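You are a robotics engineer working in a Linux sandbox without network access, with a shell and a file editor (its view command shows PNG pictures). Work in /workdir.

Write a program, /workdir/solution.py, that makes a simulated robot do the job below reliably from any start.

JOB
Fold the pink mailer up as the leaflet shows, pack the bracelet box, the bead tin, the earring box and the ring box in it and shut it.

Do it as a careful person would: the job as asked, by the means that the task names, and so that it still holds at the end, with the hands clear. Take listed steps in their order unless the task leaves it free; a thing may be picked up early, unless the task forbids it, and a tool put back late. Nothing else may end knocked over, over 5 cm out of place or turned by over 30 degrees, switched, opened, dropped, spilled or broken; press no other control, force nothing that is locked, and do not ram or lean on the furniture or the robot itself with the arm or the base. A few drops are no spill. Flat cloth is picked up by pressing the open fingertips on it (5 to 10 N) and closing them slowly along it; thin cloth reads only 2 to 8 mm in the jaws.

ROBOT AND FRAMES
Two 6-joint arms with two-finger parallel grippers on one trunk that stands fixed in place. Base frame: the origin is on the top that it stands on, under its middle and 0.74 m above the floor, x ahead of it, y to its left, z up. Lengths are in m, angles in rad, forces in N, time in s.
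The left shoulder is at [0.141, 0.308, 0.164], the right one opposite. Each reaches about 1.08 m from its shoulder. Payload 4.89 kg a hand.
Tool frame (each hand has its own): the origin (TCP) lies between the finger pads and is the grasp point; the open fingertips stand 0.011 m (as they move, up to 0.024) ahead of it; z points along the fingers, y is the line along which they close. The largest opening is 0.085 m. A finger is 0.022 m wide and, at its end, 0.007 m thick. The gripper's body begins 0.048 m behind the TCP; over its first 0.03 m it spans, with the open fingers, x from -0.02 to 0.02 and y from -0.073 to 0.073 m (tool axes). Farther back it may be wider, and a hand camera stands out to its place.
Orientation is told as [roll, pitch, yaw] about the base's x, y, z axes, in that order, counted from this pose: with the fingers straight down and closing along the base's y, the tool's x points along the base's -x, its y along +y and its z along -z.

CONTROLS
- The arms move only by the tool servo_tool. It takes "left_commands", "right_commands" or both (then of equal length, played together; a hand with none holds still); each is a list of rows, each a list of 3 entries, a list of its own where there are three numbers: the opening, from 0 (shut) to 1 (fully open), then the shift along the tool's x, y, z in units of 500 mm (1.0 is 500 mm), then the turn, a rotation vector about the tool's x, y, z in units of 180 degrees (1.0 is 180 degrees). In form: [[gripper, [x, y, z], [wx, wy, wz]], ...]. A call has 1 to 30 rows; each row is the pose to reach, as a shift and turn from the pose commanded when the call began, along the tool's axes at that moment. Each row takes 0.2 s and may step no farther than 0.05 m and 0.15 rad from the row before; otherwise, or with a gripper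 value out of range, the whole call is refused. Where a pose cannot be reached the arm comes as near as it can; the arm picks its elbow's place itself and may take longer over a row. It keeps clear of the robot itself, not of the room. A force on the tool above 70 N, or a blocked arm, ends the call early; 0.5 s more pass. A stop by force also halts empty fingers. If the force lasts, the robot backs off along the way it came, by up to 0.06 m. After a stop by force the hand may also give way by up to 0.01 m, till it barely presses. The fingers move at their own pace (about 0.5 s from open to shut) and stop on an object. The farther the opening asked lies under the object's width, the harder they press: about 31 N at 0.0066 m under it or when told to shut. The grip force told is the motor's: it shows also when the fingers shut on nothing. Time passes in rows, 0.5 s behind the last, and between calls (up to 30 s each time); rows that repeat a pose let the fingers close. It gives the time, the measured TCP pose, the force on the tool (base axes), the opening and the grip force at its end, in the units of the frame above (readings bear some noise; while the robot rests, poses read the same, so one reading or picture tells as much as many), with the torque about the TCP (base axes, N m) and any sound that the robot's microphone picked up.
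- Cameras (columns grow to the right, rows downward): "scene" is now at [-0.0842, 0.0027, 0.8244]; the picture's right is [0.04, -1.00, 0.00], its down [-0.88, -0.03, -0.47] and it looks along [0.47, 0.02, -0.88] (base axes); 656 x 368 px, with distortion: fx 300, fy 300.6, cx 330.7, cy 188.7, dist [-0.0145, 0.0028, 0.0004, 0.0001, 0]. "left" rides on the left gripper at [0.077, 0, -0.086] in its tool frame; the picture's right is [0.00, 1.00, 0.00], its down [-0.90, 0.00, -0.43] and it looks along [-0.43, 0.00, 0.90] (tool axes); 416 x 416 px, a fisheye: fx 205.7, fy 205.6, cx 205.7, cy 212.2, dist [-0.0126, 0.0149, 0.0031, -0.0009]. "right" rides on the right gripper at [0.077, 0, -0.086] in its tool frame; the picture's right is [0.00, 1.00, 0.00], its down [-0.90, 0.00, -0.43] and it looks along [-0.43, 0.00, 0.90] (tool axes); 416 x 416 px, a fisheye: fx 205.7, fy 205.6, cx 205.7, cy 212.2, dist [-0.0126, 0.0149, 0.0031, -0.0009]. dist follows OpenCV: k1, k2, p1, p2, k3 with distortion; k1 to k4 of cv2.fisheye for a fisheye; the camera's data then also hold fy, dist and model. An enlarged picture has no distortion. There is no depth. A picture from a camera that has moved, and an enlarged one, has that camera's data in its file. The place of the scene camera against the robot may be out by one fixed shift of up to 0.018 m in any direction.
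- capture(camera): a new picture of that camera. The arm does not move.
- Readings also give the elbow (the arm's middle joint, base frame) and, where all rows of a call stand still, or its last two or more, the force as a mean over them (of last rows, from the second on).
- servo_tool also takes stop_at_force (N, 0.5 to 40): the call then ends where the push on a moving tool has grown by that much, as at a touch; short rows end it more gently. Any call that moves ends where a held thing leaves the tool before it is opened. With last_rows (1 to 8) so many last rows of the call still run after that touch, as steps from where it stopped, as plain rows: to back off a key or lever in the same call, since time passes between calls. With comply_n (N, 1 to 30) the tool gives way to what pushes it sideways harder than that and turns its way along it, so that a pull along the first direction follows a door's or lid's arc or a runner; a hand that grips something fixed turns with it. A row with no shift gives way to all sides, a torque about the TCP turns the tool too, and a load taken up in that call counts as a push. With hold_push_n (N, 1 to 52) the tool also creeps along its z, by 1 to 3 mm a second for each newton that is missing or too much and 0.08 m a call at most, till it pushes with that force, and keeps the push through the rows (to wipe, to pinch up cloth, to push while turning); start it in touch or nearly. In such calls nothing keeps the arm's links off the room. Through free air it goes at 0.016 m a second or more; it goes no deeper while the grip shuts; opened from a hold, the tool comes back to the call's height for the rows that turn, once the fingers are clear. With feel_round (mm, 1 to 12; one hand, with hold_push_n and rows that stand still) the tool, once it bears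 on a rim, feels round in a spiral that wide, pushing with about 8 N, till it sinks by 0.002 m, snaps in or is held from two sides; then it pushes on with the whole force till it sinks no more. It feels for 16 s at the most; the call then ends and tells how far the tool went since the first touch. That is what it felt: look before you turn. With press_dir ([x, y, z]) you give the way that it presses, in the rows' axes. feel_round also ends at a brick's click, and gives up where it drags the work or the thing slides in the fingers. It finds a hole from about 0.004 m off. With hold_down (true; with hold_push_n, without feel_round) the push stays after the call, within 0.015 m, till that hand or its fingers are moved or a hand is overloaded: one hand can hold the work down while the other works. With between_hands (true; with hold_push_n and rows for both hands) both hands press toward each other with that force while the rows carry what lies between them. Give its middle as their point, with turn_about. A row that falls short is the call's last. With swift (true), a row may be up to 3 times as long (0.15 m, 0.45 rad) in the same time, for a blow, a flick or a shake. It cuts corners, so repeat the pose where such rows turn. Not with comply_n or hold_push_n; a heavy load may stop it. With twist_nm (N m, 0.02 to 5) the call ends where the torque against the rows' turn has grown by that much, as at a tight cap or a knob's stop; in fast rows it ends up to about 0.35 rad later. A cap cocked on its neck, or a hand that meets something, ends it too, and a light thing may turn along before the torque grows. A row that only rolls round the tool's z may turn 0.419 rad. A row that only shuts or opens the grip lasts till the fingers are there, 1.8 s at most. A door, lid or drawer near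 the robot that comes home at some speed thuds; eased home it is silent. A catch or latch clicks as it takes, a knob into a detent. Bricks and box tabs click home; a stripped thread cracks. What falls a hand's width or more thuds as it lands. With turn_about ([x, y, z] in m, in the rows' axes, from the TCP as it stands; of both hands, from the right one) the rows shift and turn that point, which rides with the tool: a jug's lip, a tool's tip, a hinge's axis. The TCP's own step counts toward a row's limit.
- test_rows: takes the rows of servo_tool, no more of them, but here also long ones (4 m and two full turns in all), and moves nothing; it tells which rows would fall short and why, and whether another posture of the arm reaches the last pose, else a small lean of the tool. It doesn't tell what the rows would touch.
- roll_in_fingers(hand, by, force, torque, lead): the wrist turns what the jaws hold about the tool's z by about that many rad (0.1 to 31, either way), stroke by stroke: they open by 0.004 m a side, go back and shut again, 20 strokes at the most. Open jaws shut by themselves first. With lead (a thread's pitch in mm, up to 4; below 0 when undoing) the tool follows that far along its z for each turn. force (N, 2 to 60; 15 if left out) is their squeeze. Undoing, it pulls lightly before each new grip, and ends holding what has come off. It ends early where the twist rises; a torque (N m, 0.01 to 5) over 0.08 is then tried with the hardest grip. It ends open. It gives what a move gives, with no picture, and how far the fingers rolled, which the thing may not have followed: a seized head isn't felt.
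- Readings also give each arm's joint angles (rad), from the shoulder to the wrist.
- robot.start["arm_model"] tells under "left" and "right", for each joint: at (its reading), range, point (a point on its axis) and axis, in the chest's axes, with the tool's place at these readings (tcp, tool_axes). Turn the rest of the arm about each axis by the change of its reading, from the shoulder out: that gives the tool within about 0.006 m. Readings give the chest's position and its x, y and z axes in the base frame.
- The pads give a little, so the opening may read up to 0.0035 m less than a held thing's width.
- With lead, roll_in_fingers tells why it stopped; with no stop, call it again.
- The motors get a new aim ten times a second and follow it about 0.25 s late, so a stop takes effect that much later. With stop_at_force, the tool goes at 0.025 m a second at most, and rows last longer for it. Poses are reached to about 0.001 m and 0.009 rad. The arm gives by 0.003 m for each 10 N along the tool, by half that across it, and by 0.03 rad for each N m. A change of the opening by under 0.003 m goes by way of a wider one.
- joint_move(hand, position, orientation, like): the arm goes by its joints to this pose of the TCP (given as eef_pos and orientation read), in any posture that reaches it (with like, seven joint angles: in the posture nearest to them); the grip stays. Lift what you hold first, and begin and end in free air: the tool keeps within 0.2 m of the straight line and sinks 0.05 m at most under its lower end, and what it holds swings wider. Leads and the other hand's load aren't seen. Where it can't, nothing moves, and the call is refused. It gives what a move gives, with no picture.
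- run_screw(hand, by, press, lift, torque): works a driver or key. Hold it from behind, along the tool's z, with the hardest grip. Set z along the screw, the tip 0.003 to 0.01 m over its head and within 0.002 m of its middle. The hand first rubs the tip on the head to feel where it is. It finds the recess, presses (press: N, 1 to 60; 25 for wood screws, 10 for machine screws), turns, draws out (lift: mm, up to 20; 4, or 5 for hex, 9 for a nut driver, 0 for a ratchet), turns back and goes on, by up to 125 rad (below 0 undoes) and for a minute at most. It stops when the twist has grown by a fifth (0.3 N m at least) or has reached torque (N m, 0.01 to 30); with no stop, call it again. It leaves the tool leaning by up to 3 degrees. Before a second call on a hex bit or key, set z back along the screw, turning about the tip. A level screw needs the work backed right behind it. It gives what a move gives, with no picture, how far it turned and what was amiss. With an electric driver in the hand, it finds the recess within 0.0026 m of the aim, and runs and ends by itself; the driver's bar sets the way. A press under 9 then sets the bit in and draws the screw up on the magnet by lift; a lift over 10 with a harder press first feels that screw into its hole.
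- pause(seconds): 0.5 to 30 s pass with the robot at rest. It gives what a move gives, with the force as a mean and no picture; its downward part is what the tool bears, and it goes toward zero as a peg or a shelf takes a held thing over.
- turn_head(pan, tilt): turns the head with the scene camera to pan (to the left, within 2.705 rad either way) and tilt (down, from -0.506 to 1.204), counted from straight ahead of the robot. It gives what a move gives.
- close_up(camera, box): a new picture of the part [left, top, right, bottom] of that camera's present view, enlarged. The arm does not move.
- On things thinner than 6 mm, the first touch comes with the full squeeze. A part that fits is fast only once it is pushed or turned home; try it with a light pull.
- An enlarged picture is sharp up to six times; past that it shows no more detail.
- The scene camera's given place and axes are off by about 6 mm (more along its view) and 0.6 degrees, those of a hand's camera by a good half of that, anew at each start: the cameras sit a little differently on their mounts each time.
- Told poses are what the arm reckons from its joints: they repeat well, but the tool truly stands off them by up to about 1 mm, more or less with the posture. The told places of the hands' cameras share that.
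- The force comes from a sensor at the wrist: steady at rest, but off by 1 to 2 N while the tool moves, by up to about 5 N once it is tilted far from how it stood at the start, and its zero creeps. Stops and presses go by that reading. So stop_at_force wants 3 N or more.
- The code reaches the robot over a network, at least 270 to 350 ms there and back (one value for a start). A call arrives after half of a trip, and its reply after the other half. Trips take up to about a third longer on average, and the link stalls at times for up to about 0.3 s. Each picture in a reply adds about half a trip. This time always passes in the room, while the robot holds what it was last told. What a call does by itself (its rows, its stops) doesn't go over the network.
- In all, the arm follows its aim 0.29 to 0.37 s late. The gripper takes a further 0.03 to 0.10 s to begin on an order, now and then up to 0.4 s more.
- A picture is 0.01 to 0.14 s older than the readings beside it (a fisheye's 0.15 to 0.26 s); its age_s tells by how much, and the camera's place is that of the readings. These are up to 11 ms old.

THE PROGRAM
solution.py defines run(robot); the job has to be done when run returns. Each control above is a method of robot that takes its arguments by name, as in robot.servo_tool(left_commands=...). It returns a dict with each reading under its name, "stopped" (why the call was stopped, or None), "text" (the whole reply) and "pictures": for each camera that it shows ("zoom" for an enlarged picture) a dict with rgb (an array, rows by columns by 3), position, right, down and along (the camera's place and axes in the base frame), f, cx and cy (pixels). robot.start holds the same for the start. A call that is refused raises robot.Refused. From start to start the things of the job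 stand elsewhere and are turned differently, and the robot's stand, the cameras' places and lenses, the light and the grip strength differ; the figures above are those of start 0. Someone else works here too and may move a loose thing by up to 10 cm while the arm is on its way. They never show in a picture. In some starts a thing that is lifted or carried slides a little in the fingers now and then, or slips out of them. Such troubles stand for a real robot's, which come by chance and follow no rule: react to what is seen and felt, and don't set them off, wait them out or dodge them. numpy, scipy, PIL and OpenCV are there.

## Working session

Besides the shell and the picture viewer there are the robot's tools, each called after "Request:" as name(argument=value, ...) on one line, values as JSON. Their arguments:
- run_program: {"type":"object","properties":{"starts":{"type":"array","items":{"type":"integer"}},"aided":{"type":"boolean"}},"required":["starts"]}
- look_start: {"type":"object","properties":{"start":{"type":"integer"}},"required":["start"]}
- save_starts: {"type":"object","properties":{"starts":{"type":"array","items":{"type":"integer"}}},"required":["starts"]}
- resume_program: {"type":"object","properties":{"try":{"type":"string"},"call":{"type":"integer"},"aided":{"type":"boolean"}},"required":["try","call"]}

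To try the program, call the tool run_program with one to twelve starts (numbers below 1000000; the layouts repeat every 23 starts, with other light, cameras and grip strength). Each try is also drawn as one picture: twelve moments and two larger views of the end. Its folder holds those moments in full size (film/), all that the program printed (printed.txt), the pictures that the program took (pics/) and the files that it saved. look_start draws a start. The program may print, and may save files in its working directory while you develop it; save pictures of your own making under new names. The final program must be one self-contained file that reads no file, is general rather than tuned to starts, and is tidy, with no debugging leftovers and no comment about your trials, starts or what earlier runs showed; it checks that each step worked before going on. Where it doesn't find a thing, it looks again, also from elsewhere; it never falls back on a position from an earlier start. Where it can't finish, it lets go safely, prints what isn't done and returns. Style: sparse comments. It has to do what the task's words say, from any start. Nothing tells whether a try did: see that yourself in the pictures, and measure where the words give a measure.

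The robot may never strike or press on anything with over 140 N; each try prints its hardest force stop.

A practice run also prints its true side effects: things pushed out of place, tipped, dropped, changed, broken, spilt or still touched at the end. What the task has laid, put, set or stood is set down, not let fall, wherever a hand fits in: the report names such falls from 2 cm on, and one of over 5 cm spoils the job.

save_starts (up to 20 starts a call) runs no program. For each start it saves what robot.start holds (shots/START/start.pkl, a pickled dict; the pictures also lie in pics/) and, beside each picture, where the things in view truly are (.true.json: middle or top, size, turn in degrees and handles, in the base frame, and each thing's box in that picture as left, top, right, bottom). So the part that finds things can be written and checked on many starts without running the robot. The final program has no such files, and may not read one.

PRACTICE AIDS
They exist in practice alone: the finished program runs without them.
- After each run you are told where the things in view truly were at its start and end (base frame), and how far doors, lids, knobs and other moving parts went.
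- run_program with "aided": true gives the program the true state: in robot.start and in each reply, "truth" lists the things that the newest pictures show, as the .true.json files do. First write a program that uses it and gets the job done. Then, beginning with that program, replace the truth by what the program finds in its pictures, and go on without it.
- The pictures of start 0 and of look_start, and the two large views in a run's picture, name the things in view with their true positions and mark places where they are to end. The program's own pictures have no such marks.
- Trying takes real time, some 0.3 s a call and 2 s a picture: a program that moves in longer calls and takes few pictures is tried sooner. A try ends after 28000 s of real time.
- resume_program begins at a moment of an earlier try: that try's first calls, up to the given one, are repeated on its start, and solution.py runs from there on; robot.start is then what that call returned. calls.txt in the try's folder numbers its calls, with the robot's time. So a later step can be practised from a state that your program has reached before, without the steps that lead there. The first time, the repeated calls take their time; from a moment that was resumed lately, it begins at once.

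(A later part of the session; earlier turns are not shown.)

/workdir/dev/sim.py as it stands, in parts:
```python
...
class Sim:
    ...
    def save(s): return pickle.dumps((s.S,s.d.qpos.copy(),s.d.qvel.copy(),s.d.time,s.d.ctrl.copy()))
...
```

Request:
run_program(starts=[253,258,259,260,262,264,266,269,270,272,273,275])

```text
start 253: the program ran to its end; ended at 886 s after 406 calls; force stops 0; side effects: none; picture: runs/050_start253/film.png
truly, at the start (base frame, m): pink mailer middle [0.221, -0.152, 0.001], turned 120.0 degrees; bracelet box middle [0.246, 0.276, 0.016], turned -80.0 degrees; pink mailer inside top [0.217, -0.154, 0.002], turned 120.0 degrees; bead tin middle [0.17, 0.26, 0.017], turned -83.0 degrees; earring box middle [0.092, 0.244, 0.017], turned -74.0 degrees; ring box middle [0.014, 0.227, 0.017], turned -82.0 degrees; pink mailer front wall middle [0.295, -0.109, 0.001], turned to 0.0 degrees (shut 90.0, open 0.0); pink mailer right front ear middle [0.24, -0.016, 0.001], turned to -0.0 degrees (shut 90.0, open 0.0); pink mailer left front ear middle [0.349, -0.203, 0.001], turned to -0.0 degrees (shut 90.0, open 0.0); pink mailer right outer wall middle [0.162, -0.051, 0.001], turned to -0.0 degrees (shut 90.0, open 0.0); pink mailer right wall top middle [0.145, -0.022, 0.001], turned to 0.0 degrees (shut 90.0, open 0.0); pink mailer left outer wall middle [0.28, -0.253, 0.001], turned to -0.0 degrees (shut 90.0, open 0.0); pink mailer right inner wall middle [0.128, 0.006, 0.001], turned to 0.0 degrees (shut 90.0, open 0.0); pink mailer left wall top middle [0.296, -0.282, 0.001], turned to 0.0 degrees (shut 90.0, open 0.0); pink mailer left inner wall middle [0.313, -0.31, 0.001], turned to 0.0 degrees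 (shut 90.0, open 0.0)
truly, at the end (base frame, m): pink mailer middle [0.281, -0.144, 0.001], turned -78.0 degrees; pink mailer inside top [0.285, -0.143, 0.002], turned -78.0 degrees; pink mailer right wall top middle [0.298, -0.226, 0.063], turned to 90.7 degrees (shut 90.0, open 0.0); pink mailer right lid wing middle [0.3, -0.219, 0.038], turned to 91.6 degrees (shut 90.0, open 0.0); pink mailer right outer wall middle [0.298, -0.229, 0.032], turned to 89.6 degrees (shut 90.0, open 0.0); pink mailer right inner wall middle [0.297, -0.224, 0.033], turned to 88.8 degrees (shut 90.0, open 0.0); pink mailer lid middle [0.285, -0.144, 0.061], turned to 94.1 degrees (shut 90.0, open 0.0)
truly, parts that move: pink mailer front wall turns from 90 (shut) to 0 (open) degrees: 0 at the start, 0 to 147.5 on the way, 90 at the end; pink mailer right front ear turns from 90 (shut) to 0 (open) degrees: -0 at the start, -23.1 to 148.4 on the way, 89.5 at the end; pink mailer left front ear turns from 90 (shut) to 0 (open) degrees: -0 at the start, -23.1 to 146 on the way, 89.5 at the end; pink mailer right outer wall turns from 90 (shut) to 0 (open) degrees: -0 at the start, -0 to 90.4 on the way, 89.6 at the end; pink mailer right wall top turns from 90 (shut) to 0 (open) degrees: 0 at the start, 0 to 102 on the way, 90.7 at the end; pink mailer left outer wall turns from 90 (shut) to 0 (open) degrees: -0 at the start, -0 to 90.4 on the way, 89.6 at the end; pink mailer right inner wall turns from 90 (shut) to 0 (open) degrees: 0 at the start, 0 to 101.9 on the way, 88.8 at the end; pink mailer left wall top turns from 90 (shut) to 0 (open) degrees: 0 at the start, -0.1 to 95.2 on the way, 88.3 at the end
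The mailer is folded, packed and shut.

start 258: the program ran to its end; ended at 979 s after 437 calls; force stops 0; side effects: none; picture: runs/050_start258/film.png
truly, at the start (base frame, m): pink mailer middle [0.096, 0.15, 0.001], turned -95.0 degrees; bracelet box middle [0.308, -0.281, 0.016], turned -89.0 degrees; pink mailer inside top [0.1, 0.15, 0.002], turned -95.0 degrees; bead tin middle [0.232, -0.285, 0.017], turned -92.0 degrees; earring box middle [0.152, -0.288, 0.017], turned -83.0 degrees; ring box middle [0.072, -0.292, 0.017], turned -91.0 degrees; mailer leaflet middle [0.49, 0.128, 0.133], turned -101.0 degrees; purple beaded t-shirt middle [0.584, -0.201, 0.034], its own corners (two of the hem, then the upper outer ends) [[0.505, -0.209, 0.001], [0.576, -0.197, 0.001], [0.633, -0.298, 0.001], [0.53, -0.125, 0.001]], the middle of its top edge [0.671, -0.225, 0.008], 20% lying open; pink mailer tuck flap middle [0.351, 0.129, 0.001], turned to -0.0 degrees (shut 90.0, open 0.0); pink mailer right lid wing middle [0.261, 0.035, 0.001], turned to 0.0 degrees (shut 90.0, open 0.0); pink mailer lid middle [0.269, 0.136, 0.001], turned to -0.0 degrees (shut 90.0, open 0.0); pink mailer right back ear middle [0.172, 0.035, 0.001], turned to 0.0 degrees (shut 90.0, open 0.0); pink mailer left lid wing middle [0.278, 0.236, 0.001], turned to 0.0 degrees (shut 90.0, open 0.0); pink mailer back wall middle [0.183, 0.143, 0.001], turned to -0.0 degrees (shut 90.0, open 0.0); order tray middle [0.187, -0.287, 0.006], turned -87.0 degrees
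truly, at the end (base frame, m): pink mailer inside top [0.204, 0.121, 0.002], turned -113.0 degrees; teal beaded t-shirt middle [0.576, 0.501, 0.034], its own corners (two of the hem, then the upper outer ends) [[0.655, 0.509, 0.001], [0.584, 0.497, 0.001], [0.527, 0.599, 0.001], [0.63, 0.426, 0.001]], the middle of its top edge [0.489, 0.525, 0.008], 20% lying open; pink mailer left wall top middle [0.233, 0.199, 0.063], turned to 88.9 degrees (shut 90.0, open 0.0); mailer leaflet middle [0.49, 0.128, 0.133], turned -101.0 degrees; pink mailer left outer wall middle [0.234, 0.202, 0.032], turned to 89.6 degrees (shut 90.0, open 0.0); pink mailer left inner wall middle [0.231, 0.197, 0.033], turned to 90.4 degrees (shut 90.0, open 0.0); order tray middle [0.187, -0.287, 0.006], turned -87.0 degrees
truly, parts that move: pink mailer tuck flap turns from 90 (shut) to 0 (open) degrees: -0 at the start, -1.3 to 112.6 on the way, 88.7 at the end; pink mailer right lid wing turns from 90 (shut) to 0 (open) degrees: 0 at the start, 0 to 172 on the way, 90.7 at the end; pink mailer lid turns from 90 (shut) to 0 (open) degrees: -0 at the start, -62.6 to 90.9 on the way, 90.9 at the end; pink mailer right back ear turns from 90 (shut) to 0 (open) degrees: 0 at the start, -13 to 147.9 on the way, 89.5 at the end; pink mailer left lid wing turns from 90 (shut) to 0 (open) degrees: 0 at the start, 0 to 171.4 on the way, 90.9 at the end; pink mailer back wall turns from 90 (shut) to 0 (open) degrees: -0 at the start, -0 to 144.3 on the way, 91.1 at the end; pink mailer left back ear turns from 90 (shut) to 0 (open) degrees: 0 at the start, -13 to 147.1 on the way, 89.5 at the end; pink mailer left outer wall turns from 90 (shut) to 0 (open) degrees: -0 at the start, -0 to 90.4 on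 the way, 89.6 at the end
The mailer is folded, packed and shut.

start 259: the program ran to its end; ended at 1054 s after 468 calls; force stops 0; side effects: none; picture: runs/050_start259/film.png
truly, at the start (base frame, m): pink mailer middle [0.098, 0.136, 0.001], turned -87.0 degrees; bracelet box middle [0.371, -0.264, 0.016], turned -98.0 degrees; pink mailer inside top [0.102, 0.136, 0.002], turned -87.0 degrees; bead tin middle [0.295, -0.256, 0.017], turned -101.0 degrees; earring box middle [0.215, -0.249, 0.017], turned -92.0 degrees; ring box middle [0.135, -0.241, 0.017], turned -100.0 degrees; mailer leaflet middle [0.477, 0.163, 0.133], turned -88.0 degrees; purple beaded t-shirt middle [0.584, -0.201, 0.034], its own corners (two of the hem, then the upper outer ends) [[0.505, -0.209, 0.001], [0.576, -0.197, 0.001], [0.633, -0.298, 0.001], [0.53, -0.125, 0.001]], the middle of its top edge [0.671, -0.225, 0.008], 20% lying open; pink mailer tuck flap middle [0.353, 0.147, 0.001], turned to -0.0 degrees (shut 90.0, open 0.0); pink mailer right lid wing middle [0.276, 0.043, 0.001], turned to 0.0 degrees (shut 90.0, open 0.0); pink mailer lid middle [0.271, 0.144, 0.001], turned to -0.0 degrees (shut 90.0, open 0.0); pink mailer left lid wing middle [0.267, 0.244, 0.001], turned to 0.0 degrees (shut 90.0, open 0.0)
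truly, at the end (base frame, m): pink mailer middle [0.248, -0.051, 0.001], turned -47.0 degrees; pink mailer inside top [0.251, -0.049, 0.002], turned -47.0 degrees; teal beaded t-shirt middle [0.576, 0.501, 0.034], its own corners (two of the hem, then the upper outer ends) [[0.655, 0.509, 0.001], [0.584, 0.497, 0.001], [0.527, 0.599, 0.001], [0.63, 0.426, 0.001]], the middle of its top edge [0.489, 0.525, 0.008], 20% lying open; mailer leaflet middle [0.477, 0.163, 0.133], turned -88.0 degrees; order tray middle [0.25, -0.252, 0.006], turned -96.0 degrees
truly, parts that move: pink mailer tuck flap turns from 90 (shut) to 0 (open) degrees: -0 at the start, -1.3 to 105.5 on the way, 87.3 at the end; pink mailer right lid wing turns from 90 (shut) to 0 (open) degrees: 0 at the start, 0 to 171.8 on the way, 93.5 at the end; pink mailer lid turns from 90 (shut) to 0 (open) degrees: -0 at the start, -63.2 to 92.2 on the way, 92.2 at the end; pink mailer left lid wing turns from 90 (shut) to 0 (open) degrees: 0 at the start, 0 to 172 on the way, 93.7 at the end; pink mailer back wall turns from 90 (shut) to 0 (open) degrees: -0 at the start, -0 to 144.6 on the way, 89.7 at the end; pink mailer left back ear turns from 90 (shut) to 0 (open) degrees: 0 at the start, -13.6 to 145.7 on the way, 89.5 at the end; pink mailer left outer wall turns from 90 (shut) to 0 (open) degrees: -0 at the start, -0 to 90.4 on the way, 89.6 at the end; pink mailer right back ear turns from 90 (shut) to 0 (open) degrees: 0 at the start, -13.6 to 147.8 on the way, 89.5 at the end
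The mailer is folded, packed and shut.

start 260: the program ran to its end; ended at 467 s after 196 calls; force stops 0; side effects: order box left dust is still touched; picture: runs/050_start260/film.png
truly, at the start (base frame, m): pink mailer middle [0.043, 0.153, 0.001], turned -78.0 degrees; bracelet box middle [0.212, -0.079, 0.016], turned 18.0 degrees; pink mailer inside top [0.047, 0.154, 0.002], turned -78.0 degrees; bead tin middle [0.238, -0.151, 0.017], turned 15.0 degrees; earring box middle [0.265, -0.227, 0.017], turned 24.0 degrees; ring box middle [0.292, -0.302, 0.017], turned 16.0 degrees; mailer leaflet middle [0.458, 0.148, 0.133], turned -91.0 degrees; purple beaded t-shirt middle [0.584, -0.201, 0.034], its own corners (two of the hem, then the upper outer ends) [[0.505, -0.209, 0.001], [0.576, -0.197, 0.001], [0.633, -0.298, 0.001], [0.53, -0.125, 0.001]], the middle of its top edge [0.671, -0.225, 0.008], 20% lying open
truly, at the end (base frame, m): pink mailer middle [0.078, 0.115, 0.005], turned -21.0 degrees; bracelet box middle [0.212, -0.079, 0.016], turned 18.0 degrees; pink mailer inside top [0.079, 0.119, 0.006], turned -21.0 degrees; bead tin middle [0.238, -0.151, 0.017], turned 15.0 degrees; earring box middle [0.265, -0.227, 0.017], turned 24.0 degrees; ring box middle [0.292, -0.302, 0.017], turned 16.0 degrees; mailer leaflet middle [0.458, 0.148, 0.133], turned -91.0 degrees; pink mailer right lid wing middle [0.224, 0.211, 0.071], turned to 0.1 degrees (shut 90.0, open 0.0)
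truly, parts that move: pink mailer back wall turns from 90 (shut) to 0 (open) degrees: -0 at the start, -0 to 142.9 on the way, 61.2 at the end; pink mailer lid turns from 90 (shut) to 0 (open) degrees: -0 at the start, -61.3 to 14.2 on the way, -37.7 at the end; pink mailer right lid wing turns from 90 (shut) to 0 (open) degrees: 0 at the start, 0 to 0.1 on the way, 0.1 at the end; pink mailer right back ear turns from 90 (shut) to 0 (open) degrees: 0 at the start, -10.2 to 149.2 on the way, 88.3 at the end; pink mailer left lid wing turns from 90 (shut) to 0 (open) degrees: 0 at the start, -1.5 to 1.3 on the way, -1.4 at the end; pink mailer left back ear turns from 90 (shut) to 0 (open) degrees: 0 at the start, -10.2 to 0.1 on the way, -0.4 at the end; pink mailer tuck flap turns from 90 (shut) to 0 (open) degrees: -0 at the start, -0 to 5.2 on the way, 0.3 at the end; pink mailer right outer wall turns from 90 (shut) to 0 (open) degrees: -0 at the start, -0 to 0.7 on the way, 0.3 at the end
Trying again: no room for the left back ear
Trying again: no room for the left back ear
Trying again: no room for the left back ear
Trying again: no room for the left back ear
Trying again: no room for the left back ear
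Stopped: the left back ear, left front ear would not go. Not done: left back ear, left front ear, left outer wall, right outer wall, left inner wall, right inner wall, right wing, left wing, tuck, bracelet box, bead tin, earring box, ring box, lid.

start 262: the program ran to its end; ended at 956 s after 434 calls; force stops 0; side effects: none; picture: runs/050_start262/film.png
truly, at the start (base frame, m): pink mailer middle [0.045, 0.18, 0.001], turned -87.0 degrees; bracelet box middle [0.199, -0.238, 0.016], turned 41.0 degrees; pink mailer inside top [0.049, 0.18, 0.002], turned -87.0 degrees; bead tin middle [0.252, -0.294, 0.017], turned 38.0 degrees; earring box middle [0.307, -0.352, 0.017], turned 47.0 degrees; ring box middle [0.362, -0.41, 0.017], turned 39.0 degrees; mailer leaflet middle [0.482, 0.166, 0.133], turned -99.0 degrees; purple beaded t-shirt middle [0.584, -0.201, 0.034], its own corners (two of the hem, then the upper outer ends) [[0.505, -0.209, 0.001], [0.576, -0.197, 0.001], [0.633, -0.298, 0.001], [0.53, -0.125, 0.001]], the middle of its top edge [0.671, -0.225, 0.008], 20% lying open; order tray middle [0.283, -0.327, 0.006], turned 43.0 degrees; pink mailer right lid wing middle [0.224, 0.088, 0.001], turned to 0.0 degrees (shut 90.0, open 0.0); pink mailer tuck flap middle [0.3, 0.193, 0.001], turned to -0.0 degrees (shut 90.0, open 0.0); pink mailer lid middle [0.218, 0.189, 0.001], turned to -0.0 degrees (shut 90.0, open 0.0); pink mailer right back ear middle [0.136, 0.076, 0.001], turned to 0.0 degrees (shut 90.0, open 0.0)
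truly, at the end (base frame, m): pink mailer middle [0.202, 0.079, 0.001], turned -110.0 degrees; pink mailer inside top [0.206, 0.078, 0.002], turned -110.0 degrees; order tray middle [0.283, -0.327, 0.006], turned 43.0 degrees; mailer leaflet middle [0.482, 0.166, 0.133], turned -99.0 degrees; teal beaded t-shirt middle [0.576, 0.501, 0.034], its own corners (two of the hem, then the upper outer ends) [[0.655, 0.509, 0.001], [0.584, 0.497, 0.001], [0.527, 0.599, 0.001], [0.63, 0.426, 0.001]], the middle of its top edge [0.489, 0.525, 0.008], 20% lying open; pink mailer left wall top middle [0.23, 0.158, 0.063], turned to 94.8 degrees (shut 90.0, open 0.0)
truly, parts that move: pink mailer right lid wing turns from 90 (shut) to 0 (open) degrees: 0 at the start, 0 to 172 on the way, 91.1 at the end; pink mailer tuck flap turns from 90 (shut) to 0 (open) degrees: -0 at the start, -0 to 111.1 on the way, 88.7 at the end; pink mailer lid turns from 90 (shut) to 0 (open) degrees: -0 at the start, -62.3 to 91 on the way, 90.9 at the end; pink mailer right back ear turns from 90 (shut) to 0 (open) degrees: 0 at the start, -12.3 to 148.4 on the way, 89.5 at the end; pink mailer back wall turns from 90 (shut) to 0 (open) degrees: -0 at the start, -0 to 144 on the way, 91.2 at the end; pink mailer left lid wing turns from 90 (shut) to 0 (open) degrees: 0 at the start, 0 to 171.7 on the way, 90.6 at the end; pink mailer left back ear turns from 90 (shut) to 0 (open) degrees: 0 at the start, -12.3 to 147.9 on the way, 89.5 at the end; pink mailer right outer wall turns from 90 (shut) to 0 (open) degrees: -0 at the start, -0.8 to 90.4 on the way, 89.6 at the end
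The mailer is folded, packed and shut.

start 264: the program ran to its end; ended at 1055 s after 471 calls; force stops 0; side effects: none; picture: runs/050_start264/film.png
truly, at the start (base frame, m): pink mailer middle [0.094, 0.168, 0.001], turned -83.0 degrees; bracelet box middle [0.074, -0.21, 0.016], turned 96.0 degrees; pink mailer inside top [0.098, 0.168, 0.002], turned -83.0 degrees; bead tin middle [0.15, -0.2, 0.017], turned 93.0 degrees; earring box middle [0.229, -0.189, 0.017], turned 102.0 degrees; ring box middle [0.309, -0.179, 0.017], turned 94.0 degrees; mailer leaflet middle [0.477, 0.128, 0.133], turned -89.0 degrees; purple beaded t-shirt middle [0.584, -0.201, 0.034], its own corners (two of the hem, then the upper outer ends) [[0.505, -0.209, 0.001], [0.576, -0.197, 0.001], [0.633, -0.298, 0.001], [0.53, -0.125, 0.001]], the middle of its top edge [0.671, -0.225, 0.008], 20% lying open; pink mailer tuck flap middle [0.348, 0.197, 0.001], turned to -0.0 degrees (shut 90.0, open 0.0); pink mailer right lid wing middle [0.278, 0.088, 0.001], turned to 0.0 degrees (shut 90.0, open 0.0); pink mailer lid middle [0.266, 0.188, 0.001], turned to -0.0 degrees (shut 90.0, open 0.0); order tray middle [0.195, -0.194, 0.006], turned 98.0 degrees
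truly, at the end (base frame, m): pink mailer inside top [0.232, 0.012, 0.002], turned -57.0 degrees; teal beaded t-shirt middle [0.576, 0.501, 0.034], its own corners (two of the hem, then the upper outer ends) [[0.655, 0.509, 0.001], [0.584, 0.497, 0.001], [0.527, 0.599, 0.001], [0.63, 0.426, 0.001]], the middle of its top edge [0.489, 0.525, 0.008], 20% lying open; mailer leaflet middle [0.477, 0.128, 0.133], turned -89.0 degrees
truly, parts that move: pink mailer tuck flap turns from 90 (shut) to 0 (open) degrees: -0 at the start, -1.2 to 114.8 on the way, 89.1 at the end; pink mailer right lid wing turns from 90 (shut) to 0 (open) degrees: 0 at the start, 0 to 172 on the way, 91.9 at the end; pink mailer lid turns from 90 (shut) to 0 (open) degrees: -0 at the start, -62.2 to 90.5 on the way, 90.5 at the end; pink mailer back wall turns from 90 (shut) to 0 (open) degrees: -0 at the start, -0.1 to 144 on the way, 91.2 at the end; pink mailer right back ear turns from 90 (shut) to 0 (open) degrees: 0 at the start, -12.4 to 147.2 on the way, 89.5 at the end; pink mailer left back ear turns from 90 (shut) to 0 (open) degrees: 0 at the start, -12.4 to 148.3 on the way, 89.5 at the end; pink mailer left lid wing turns from 90 (shut) to 0 (open) degrees: 0 at the start, 0 to 171 on the way, 90.8 at the end; pink mailer right outer wall turns from 90 (shut) to 0 (open) degrees: -0 at the start, -0 to 90.4 on the way, 89.6 at the end
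The mailer is folded, packed and shut.

start 266: the program ran to its end; ended at 1071 s after 468 calls; force stops 0; side effects: none; picture: runs/050_start266/film.png
truly, at the start (base frame, m): pink mailer middle [0.044, 0.156, 0.001], turned -96.0 degrees; bracelet box middle [0.33, -0.282, 0.016], turned -95.0 degrees; pink mailer inside top [0.048, 0.156, 0.002], turned -96.0 degrees; bead tin middle [0.253, -0.278, 0.017], turned -98.0 degrees; earring box middle [0.173, -0.274, 0.017], turned -89.0 degrees; ring box middle [0.093, -0.27, 0.017], turned -97.0 degrees; mailer leaflet middle [0.479, 0.149, 0.133], turned -99.0 degrees; pink mailer tuck flap middle [0.299, 0.131, 0.001], turned to -0.0 degrees (shut 90.0, open 0.0); pink mailer right lid wing middle [0.208, 0.039, 0.001], turned to 0.0 degrees (shut 90.0, open 0.0); purple beaded t-shirt middle [0.584, -0.201, 0.034], its own corners (two of the hem, then the upper outer ends) [[0.505, -0.209, 0.001], [0.576, -0.197, 0.001], [0.633, -0.299, 0.001], [0.529, -0.125, 0.001]], the middle of its top edge [0.671, -0.225, 0.008], 20% lying open; pink mailer lid middle [0.216, 0.139, 0.001], turned to -0.0 degrees (shut 90.0, open 0.0); pink mailer right back ear middle [0.119, 0.04, 0.001], turned to 0.0 degrees (shut 90.0, open 0.0); order tray middle [0.208, -0.276, 0.006], turned -93.0 degrees
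truly, at the end (base frame, m): pink mailer inside top [0.195, 0.16, 0.002], turned -89.0 degrees; teal beaded t-shirt middle [0.576, 0.501, 0.034], its own corners (two of the hem, then the upper outer ends) [[0.655, 0.509, 0.001], [0.584, 0.497, 0.001], [0.527, 0.599, 0.001], [0.631, 0.425, 0.001]], the middle of its top edge [0.489, 0.525, 0.008], 20% lying open; mailer leaflet middle [0.481, 0.149, 0.133], turned -98.0 degrees; pink mailer left wall top middle [0.189, 0.244, 0.063], turned to 88.7 degrees (shut 90.0, open 0.0); pink mailer left lid wing middle [0.188, 0.237, 0.038], turned to 91.3 degrees (shut 90.0, open 0.0); pink mailer left outer wall middle [0.189, 0.246, 0.032], turned to 89.6 degrees (shut 90.0, open 0.0); pink mailer left inner wall middle [0.189, 0.241, 0.033], turned to 90.6 degrees (shut 90.0, open 0.0); order tray middle [0.208, -0.276, 0.006], turned -93.0 degrees
truly, parts that move: pink mailer tuck flap turns from 90 (shut) to 0 (open) degrees: -0 at the start, -0.1 to 109.9 on the way, 89.2 at the end; pink mailer right lid wing turns from 90 (shut) to 0 (open) degrees: 0 at the start, 0 to 172 on the way, 91.5 at the end; pink mailer lid turns from 90 (shut) to 0 (open) degrees: -0 at the start, -60.3 to 90.4 on the way, 90.4 at the end; pink mailer right back ear turns from 90 (shut) to 0 (open) degrees: 0 at the start, -9.3 to 149.4 on the way, 89.5 at the end; pink mailer back wall turns from 90 (shut) to 0 (open) degrees: -0 at the start, -0 to 142.5 on the way, 91.2 at the end; pink mailer left lid wing turns from 90 (shut) to 0 (open) degrees: 0 at the start, 0 to 172 on the way, 91.3 at the end; pink mailer left back ear turns from 90 (shut) to 0 (open) degrees: 0 at the start, -9.3 to 146.4 on the way, 89.5 at the end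; pink mailer left outer wall turns from 90 (shut) to 0 (open) degrees: -0 at the start, -0.1 to 90.4 on the way, 89.6 at the end
Trying again: the mailer has moved
The mailer is folded, packed and shut.

start 269: the program ran to its end; ended at 922 s after 418 calls; force stops 0; side effects: none; picture: runs/050_start269/film.png
truly, at the start (base frame, m): pink mailer middle [0.237, -0.131, 0.001], turned 103.0 degrees; bracelet box middle [0.283, 0.395, 0.016], turned -11.0 degrees; pink mailer inside top [0.233, -0.132, 0.002], turned 103.0 degrees; bead tin middle [0.272, 0.319, 0.017], turned -14.0 degrees; earring box middle [0.259, 0.24, 0.017], turned -5.0 degrees; ring box middle [0.247, 0.161, 0.017], turned -13.0 degrees; pink mailer front wall middle [0.321, -0.112, 0.001], turned to 0.0 degrees (shut 90.0, open 0.0); pink mailer right front ear middle [0.296, -0.006, 0.001], turned to -0.0 degrees (shut 90.0, open 0.0); pink mailer left front ear middle [0.344, -0.217, 0.001], turned to -0.0 degrees (shut 90.0, open 0.0); pink mailer right outer wall middle [0.211, -0.017, 0.001], turned to -0.0 degrees (shut 90.0, open 0.0); order tray middle [0.265, 0.274, 0.006], turned -9.0 degrees; pink mailer right wall top middle [0.203, 0.016, 0.001], turned to 0.0 degrees (shut 90.0, open 0.0); pink mailer left outer wall middle [0.263, -0.245, 0.001], turned to -0.0 degrees (shut 90.0, open 0.0)
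truly, at the end (base frame, m): pink mailer middle [0.277, -0.16, 0.001], turned -83.0 degrees; pink mailer inside top [0.281, -0.159, 0.002], turned -83.0 degrees; pink mailer right wall top middle [0.287, -0.243, 0.063], turned to 90.0 degrees (shut 90.0, open 0.0); pink mailer right lid wing middle [0.288, -0.236, 0.038], turned to 91.0 degrees (shut 90.0, open 0.0); pink mailer right outer wall middle [0.287, -0.245, 0.032], turned to 89.6 degrees (shut 90.0, open 0.0); pink mailer right inner wall middle [0.287, -0.24, 0.033], turned to 89.3 degrees (shut 90.0, open 0.0); order tray middle [0.265, 0.274, 0.006], turned -9.0 degrees; pink mailer lid middle [0.279, -0.16, 0.062], turned to 92.2 degrees (shut 90.0, open 0.0); pink mailer back wall middle [0.333, -0.153, 0.032], turned to 89.3 degrees (shut 90.0, open 0.0)
truly, parts that move: pink mailer front wall turns from 90 (shut) to 0 (open) degrees: 0 at the start, 0 to 146.8 on the way, 89.8 at the end; pink mailer right front ear turns from 90 (shut) to 0 (open) degrees: -0 at the start, -21 to 147.5 on the way, 89.5 at the end; pink mailer left front ear turns from 90 (shut) to 0 (open) degrees: -0 at the start, -21 to 149.4 on the way, 89.5 at the end; pink mailer right outer wall turns from 90 (shut) to 0 (open) degrees: -0 at the start, -0 to 90.4 on the way, 89.6 at the end; pink mailer right wall top turns from 90 (shut) to 0 (open) degrees: 0 at the start, 0 to 102.1 on the way, 90 at the end; pink mailer left outer wall turns from 90 (shut) to 0 (open) degrees: -0 at the start, -0 to 90.4 on the way, 89.6 at the end; pink mailer right inner wall turns from 90 (shut) to 0 (open) degrees: 0 at the start, 0 to 107.4 on the way, 89.3 at the end; pink mailer right back ear turns from 90 (shut) to 0 (open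) degrees: 0 at the start, -14.4 to 146.4 on the way, 89.5 at the end
Trying again: the fingers do not get round the ring box
The mailer is folded, packed and shut.

start 270: the program ran to its end; ended at 1074 s after 492 calls; force stops 0; side effects: none; picture: runs/050_start270/film.png
truly, at the start (base frame, m): pink mailer middle [0.071, 0.172, 0.001], turned -111.0 degrees; bracelet box middle [0.057, -0.227, 0.016], turned 91.0 degrees; pink mailer inside top [0.075, 0.171, 0.002], turned -111.0 degrees; bead tin middle [0.134, -0.222, 0.017], turned 88.0 degrees; earring box middle [0.214, -0.218, 0.017], turned 97.0 degrees; ring box middle [0.293, -0.213, 0.017], turned 89.0 degrees; mailer leaflet middle [0.478, 0.119, 0.133], turned -107.0 degrees; purple beaded t-shirt middle [0.584, -0.201, 0.034], its own corners (two of the hem, then the upper outer ends) [[0.505, -0.209, 0.001], [0.576, -0.197, 0.001], [0.633, -0.298, 0.001], [0.53, -0.125, 0.001]], the middle of its top edge [0.671, -0.225, 0.008], 20% lying open; pink mailer tuck flap middle [0.31, 0.082, 0.001], turned to -0.0 degrees (shut 90.0, open 0.0)
truly, at the end (base frame, m): pink mailer inside top [0.223, 0.082, 0.002], turned -130.0 degrees; teal beaded t-shirt middle [0.576, 0.501, 0.034], its own corners (two of the hem, then the upper outer ends) [[0.655, 0.509, 0.001], [0.584, 0.497, 0.001], [0.527, 0.599, 0.001], [0.63, 0.426, 0.001]], the middle of its top edge [0.489, 0.525, 0.008], 20% lying open; mailer leaflet middle [0.478, 0.119, 0.133], turned -107.0 degrees; pink mailer left wall top middle [0.274, 0.149, 0.063], turned to 89.5 degrees (shut 90.0, open 0.0)
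truly, parts that move: pink mailer tuck flap turns from 90 (shut) to 0 (open) degrees: -0 at the start, -0.1 to 107.5 on the way, 87 at the end; third right window sash turns from 0 (shut) to 80 (open) degrees: 0 at the start, 0 to 0 on the way, 0 at the end; pink mailer left back ear turns from 90 (shut) to 0 (open) degrees: 0 at the start, -12.8 to 149.4 on the way, 89.5 at the end; pink mailer left lid wing turns from 90 (shut) to 0 (open) degrees: 0 at the start, 0 to 168.4 on the way, 89.1 at the end; pink mailer back wall turns from 90 (shut) to 0 (open) degrees: -0 at the start, -0 to 144.3 on the way, 89 at the end; pink mailer lid turns from 90 (shut) to 0 (open) degrees: -0 at the start, -62.1 to 92.5 on the way, 92.5 at the end; pink mailer left outer wall turns from 90 (shut) to 0 (open) degrees: -0 at the start, -0.8 to 90.4 on the way, 89.6 at the end; pink mailer left wall top turns from 90 (shut) to 0 (open) degrees: 0 at the start, 0 to 102.2 on the way, 89.5 at the end
The mailer is folded, packed and shut.

start 272: the program ran to its end; ended at 940 s after 413 calls; force stops 0; side effects: none; picture: runs/050_start272/film.png
truly, at the start (base frame, m): pink mailer middle [0.217, -0.123, 0.001], turned 87.0 degrees; bracelet box middle [0.213, 0.387, 0.016], turned -1.0 degrees; pink mailer inside top [0.213, -0.123, 0.002], turned 87.0 degrees; bead tin middle [0.214, 0.31, 0.017], turned -4.0 degrees; earring box middle [0.215, 0.23, 0.017], turned 5.0 degrees; ring box middle [0.215, 0.15, 0.017], turned -3.0 degrees; pink mailer right front ear middle [0.308, -0.02, 0.001], turned to -0.0 degrees (shut 90.0, open 0.0); pink mailer right inner wall middle [0.228, 0.059, 0.001], turned to 0.0 degrees (shut 90.0, open 0.0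); pink mailer right wall top middle [0.226, 0.027, 0.001], turned to 0.0 degrees (shut 90.0, open 0.0); pink mailer front wall middle [0.303, -0.128, 0.001], turned to 0.0 degrees (shut 90.0, open 0.0); pink mailer right outer wall middle [0.224, -0.007, 0.001], turned to -0.0 degrees (shut 90.0, open 0.0); order tray middle [0.214, 0.265, 0.006], turned 1.0 degrees; pink mailer right back ear middle [0.138, -0.01, 0.001], turned to 0.0 degrees (shut 90.0, open 0.0); pink mailer left front ear middle [0.296, -0.236, 0.001], turned to -0.0 degrees (shut 90.0, open 0.0)
truly, at the end (base frame, m): pink mailer inside top [0.254, -0.151, 0.002], turned -84.0 degrees; pink mailer right wall top middle [0.259, -0.234, 0.063], turned to 92.2 degrees (shut 90.0, open 0.0); pink mailer right lid wing middle [0.257, -0.228, 0.038], turned to 91.0 degrees (shut 90.0, open 0.0); pink mailer right outer wall middle [0.259, -0.236, 0.032], turned to 89.6 degrees (shut 90.0, open 0.0); pink mailer right inner wall middle [0.258, -0.231, 0.032], turned to 87.1 degrees (shut 90.0, open 0.0); pink mailer lid middle [0.249, -0.151, 0.061], turned to 90.5 degrees (shut 90.0, open 0.0); order tray middle [0.216, 0.256, 0.006], turned 2.0 degrees
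truly, parts that move: pink mailer right front ear turns from 90 (shut) to 0 (open) degrees: -0 at the start, -22.1 to 148 on the way, 89.5 at the end; pink mailer right inner wall turns from 90 (shut) to 0 (open) degrees: 0 at the start, 0 to 106.9 on the way, 87.1 at the end; pink mailer right wall top turns from 90 (shut) to 0 (open) degrees: 0 at the start, 0 to 101 on the way, 92.2 at the end; pink mailer front wall turns from 90 (shut) to 0 (open) degrees: 0 at the start, 0 to 147.2 on the way, 89.2 at the end; pink mailer right outer wall turns from 90 (shut) to 0 (open) degrees: -0 at the start, -0 to 90.4 on the way, 89.6 at the end; pink mailer right back ear turns from 90 (shut) to 0 (open) degrees: 0 at the start, -13.2 to 149.6 on the way, 89.5 at the end; pink mailer left front ear turns from 90 (shut) to 0 (open) degrees: -0 at the start, -22.1 to 148.6 on the way, 89.5 at the end; pink mailer back wall turns from 90 (shut) to 0 (open) degrees: -0 at the start, -0 to 144.4 on the way, 91.1 at the end
The mailer is folded, packed and shut.

start 273: the program ran to its end; ended at 1124 s after 478 calls; force stops 0; side effects: none; picture: runs/050_start273/film.png
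truly, at the start (base frame, m): pink mailer middle [0.085, 0.157, 0.001], turned -73.0 degrees; bracelet box middle [0.235, -0.159, 0.016], turned -3.0 degrees; pink mailer inside top [0.089, 0.158, 0.002], turned -73.0 degrees; bead tin middle [0.234, -0.236, 0.017], turned -6.0 degrees; earring box middle [0.233, -0.316, 0.017], turned 3.0 degrees; ring box middle [0.232, -0.396, 0.017], turned -5.0 degrees; mailer leaflet middle [0.48, 0.18, 0.133], turned -94.0 degrees; purple beaded t-shirt middle [0.584, -0.201, 0.034], its own corners (two of the hem, then the upper outer ends) [[0.505, -0.209, 0.001], [0.576, -0.197, 0.001], [0.633, -0.298, 0.001], [0.53, -0.125, 0.001]], the middle of its top edge [0.671, -0.225, 0.008], 20% lying open; pink mailer right lid wing middle [0.281, 0.113, 0.001], turned to 0.0 degrees (shut 90.0, open 0.0); pink mailer tuck flap middle [0.329, 0.234, 0.001], turned to -0.0 degrees (shut 90.0, open 0.0); pink mailer right back ear middle [0.199, 0.08, 0.001], turned to 0.0 degrees (shut 90.0, open 0.0); pink mailer lid middle [0.25, 0.209, 0.001], turned to -0.0 degrees (shut 90.0, open 0.0)
truly, at the end (base frame, m): pink mailer middle [0.195, 0.171, 0.001], turned -80.0 degrees; pink mailer inside top [0.199, 0.171, 0.002], turned -80.0 degrees; mailer leaflet middle [0.48, 0.18, 0.133], turned -94.0 degrees; teal beaded t-shirt middle [0.576, 0.501, 0.034], its own corners (two of the hem, then the upper outer ends) [[0.655, 0.509, 0.001], [0.584, 0.497, 0.001], [0.527, 0.599, 0.001], [0.63, 0.426, 0.001]], the middle of its top edge [0.489, 0.525, 0.008], 20% lying open; pink mailer left wall top middle [0.18, 0.253, 0.063], turned to 92.3 degrees (shut 90.0, open 0.0); order tray middle [0.233, -0.281, 0.006], turned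 -1.0 degrees; pink mailer left lid wing middle [0.181, 0.246, 0.038], turned to 91.6 degrees (shut 90.0, open 0.0); pink mailer left outer wall middle [0.18, 0.255, 0.032], turned to 89.6 degrees (shut 90.0, open 0.0); pink mailer left inner wall middle [0.181, 0.25, 0.032], turned to 87.0 degrees (shut 90.0, open 0.0); pink mailer back wall middle [0.249, 0.18, 0.032], turned to 91.2 degrees (shut 90.0, open 0.0)
truly, parts that move: pink mailer right lid wing turns from 90 (shut) to 0 (open) degrees: 0 at the start, 0 to 170.9 on the way, 89.9 at the end; pink mailer tuck flap turns from 90 (shut) to 0 (open) degrees: -0 at the start, -0.1 to 112.5 on the way, 89.1 at the end; pink mailer right back ear turns from 90 (shut) to 0 (open) degrees: 0 at the start, -14.1 to 148 on the way, 89.5 at the end; pink mailer lid turns from 90 (shut) to 0 (open) degrees: -0 at the start, -63.9 to 90.5 on the way, 90.5 at the end; pink mailer back wall turns from 90 (shut) to 0 (open) degrees: -0 at the start, -0 to 144.9 on the way, 91.2 at the end; pink mailer left lid wing turns from 90 (shut) to 0 (open) degrees: 0 at the start, 0 to 172 on the way, 91.6 at the end; pink mailer left back ear turns from 90 (shut) to 0 (open) degrees: 0 at the start, -14.1 to 152.5 on the way, 89.5 at the end; pink mailer left outer wall turns from 90 (shut) to 0 (open) degrees: -0 at the start, -0 to 90.4 on the way, 89.6 at the end
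The mailer is folded, packed and shut.

start 275: the program ran to its end; ended at 918 s after 407 calls; force stops 0; side effects: none; picture: runs/050_start275/film.png
truly, at the start (base frame, m): pink mailer middle [0.217, -0.175, 0.001], turned 79.0 degrees; bracelet box middle [0.008, 0.267, 0.016], turned 64.0 degrees; pink mailer inside top [0.213, -0.174, 0.002], turned 79.0 degrees; bead tin middle [0.078, 0.236, 0.017], turned 61.0 degrees; earring box middle [0.151, 0.204, 0.017], turned 70.0 degrees; ring box middle [0.225, 0.172, 0.017], turned 62.0 degrees; pink mailer right front ear middle [0.321, -0.085, 0.001], turned to -0.0 degrees (shut 90.0, open 0.0); pink mailer right inner wall middle [0.252, 0.005, 0.001], turned to 0.0 degrees (shut 90.0, open 0.0); pink mailer right wall top middle [0.246, -0.027, 0.001], turned to 0.0 degrees (shut 90.0, open 0.0); pink mailer right outer wall middle [0.239, -0.06, 0.001], turned to -0.0 degrees (shut 90.0, open 0.0); pink mailer front wall middle [0.302, -0.191, 0.001], turned to 0.0 degrees (shut 90.0, open 0.0); pink mailer right back ear middle [0.154, -0.052, 0.001], turned to 0.0 degrees (shut 90.0, open 0.0); pink mailer left front ear middle [0.28, -0.297, 0.001], turned to -0.0 degrees (shut 90.0, open 0.0)
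truly, at the end (base frame, m): pink mailer inside top [0.262, -0.16, 0.002], turned -89.0 degrees; pink mailer right wall top middle [0.26, -0.244, 0.063], turned to 89.5 degrees (shut 90.0, open 0.0); pink mailer right lid wing middle [0.26, -0.237, 0.038], turned to 91.2 degrees (shut 90.0, open 0.0); pink mailer right outer wall middle [0.261, -0.246, 0.032], turned to 89.6 degrees (shut 90.0, open 0.0); pink mailer right inner wall middle [0.26, -0.241, 0.033], turned to 89.9 degrees (shut 90.0, open 0.0); pink mailer lid middle [0.258, -0.16, 0.061], turned to 90.9 degrees (shut 90.0, open 0.0); pink mailer back wall middle [0.314, -0.158, 0.032], turned to 91.2 degrees (shut 90.0, open 0.0)
truly, parts that move: pink mailer right front ear turns from 90 (shut) to 0 (open) degrees: -0 at the start, -21.3 to 147.8 on the way, 89.5 at the end; pink mailer right inner wall turns from 90 (shut) to 0 (open) degrees: 0 at the start, 0 to 106.6 on the way, 89.9 at the end; pink mailer right wall top turns from 90 (shut) to 0 (open) degrees: 0 at the start, 0 to 100.1 on the way, 89.5 at the end; pink mailer right outer wall turns from 90 (shut) to 0 (open) degrees: -0 at the start, -0 to 90.4 on the way, 89.6 at the end; pink mailer front wall turns from 90 (shut) to 0 (open) degrees: 0 at the start, 0 to 146.9 on the way, 89.2 at the end; pink mailer right back ear turns from 90 (shut) to 0 (open) degrees: 0 at the start, -13.8 to 147.2 on the way, 89.5 at the end; pink mailer left front ear turns from 90 (shut) to 0 (open) degrees: -0 at the start, -21.3 to 148.5 on the way, 89.5 at the end; pink mailer back wall turns from 90 (shut) to 0 (open) degrees: -0 at the start, -0 to 144.7 on the way, 91.2 at the end
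The mailer is folded, packed and shut.
```

```bash
cd /workdir; cat > /tmp/m.py <<'E'
from PIL import Image, ImageDraw
import glob
S=[253,258,259,260,262,264,266,269,270,272,273,275]
o=Image.new('RGB',(640*3,360*4))
for i,s in enumerate(S):
    im=Image.open(sorted(glob.glob('/workdir/runs/050_start%d/film/*.png'%s))[-1]).convert('RGB').crop((0,20,640,380)); ImageDraw.Draw(im).text((5,5),str(s),fill=(255,255,0)); o.paste(im,(i%3*640,i//3*360))
o.save('/tmp/a.png')
o=Image.new('RGB',(400*6,330*4))
for i,s in enumerate(S):
    P=sorted(glob.glob('/workdir/runs/050_start%d/pics/*_zoom.png'%s))
    for k,f in enumerate(P[-2:]):
        im=Image.open(f).convert('RGB'); im.thumbnail((400,330)); ImageDraw.Draw(im).text((5,5),'%d %s'%(s,f[-12:-9]),fill=(255,255,0)); o.paste(im,((i%3*2+k)*400,i//3*330))
o.save('/tmp/b.png')
E
python3 /tmp/m.py; cmp solution.py runs/050_start253/solution.py && echo same as tried; sed -n 1,16p solution.py
```

```text
same as tried
"""Folds the pink mailer, packs the four things in it and shuts it. Lengths are in mm, angles in degrees."""
import collections
import contextlib
import functools
import itertools

import cv2
import numpy as np
from scipy import ndimage, sparse
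from scipy.spatial import ConvexHull, cKDTree
from scipy.spatial.transform import Rotation

HANDS = ('left', 'right')
OTHER = {'left': 'right', 'right': 'left'}
X, Y, Z = np.eye(3)
DOWN = np.diag([-1., 1., -1.])
```

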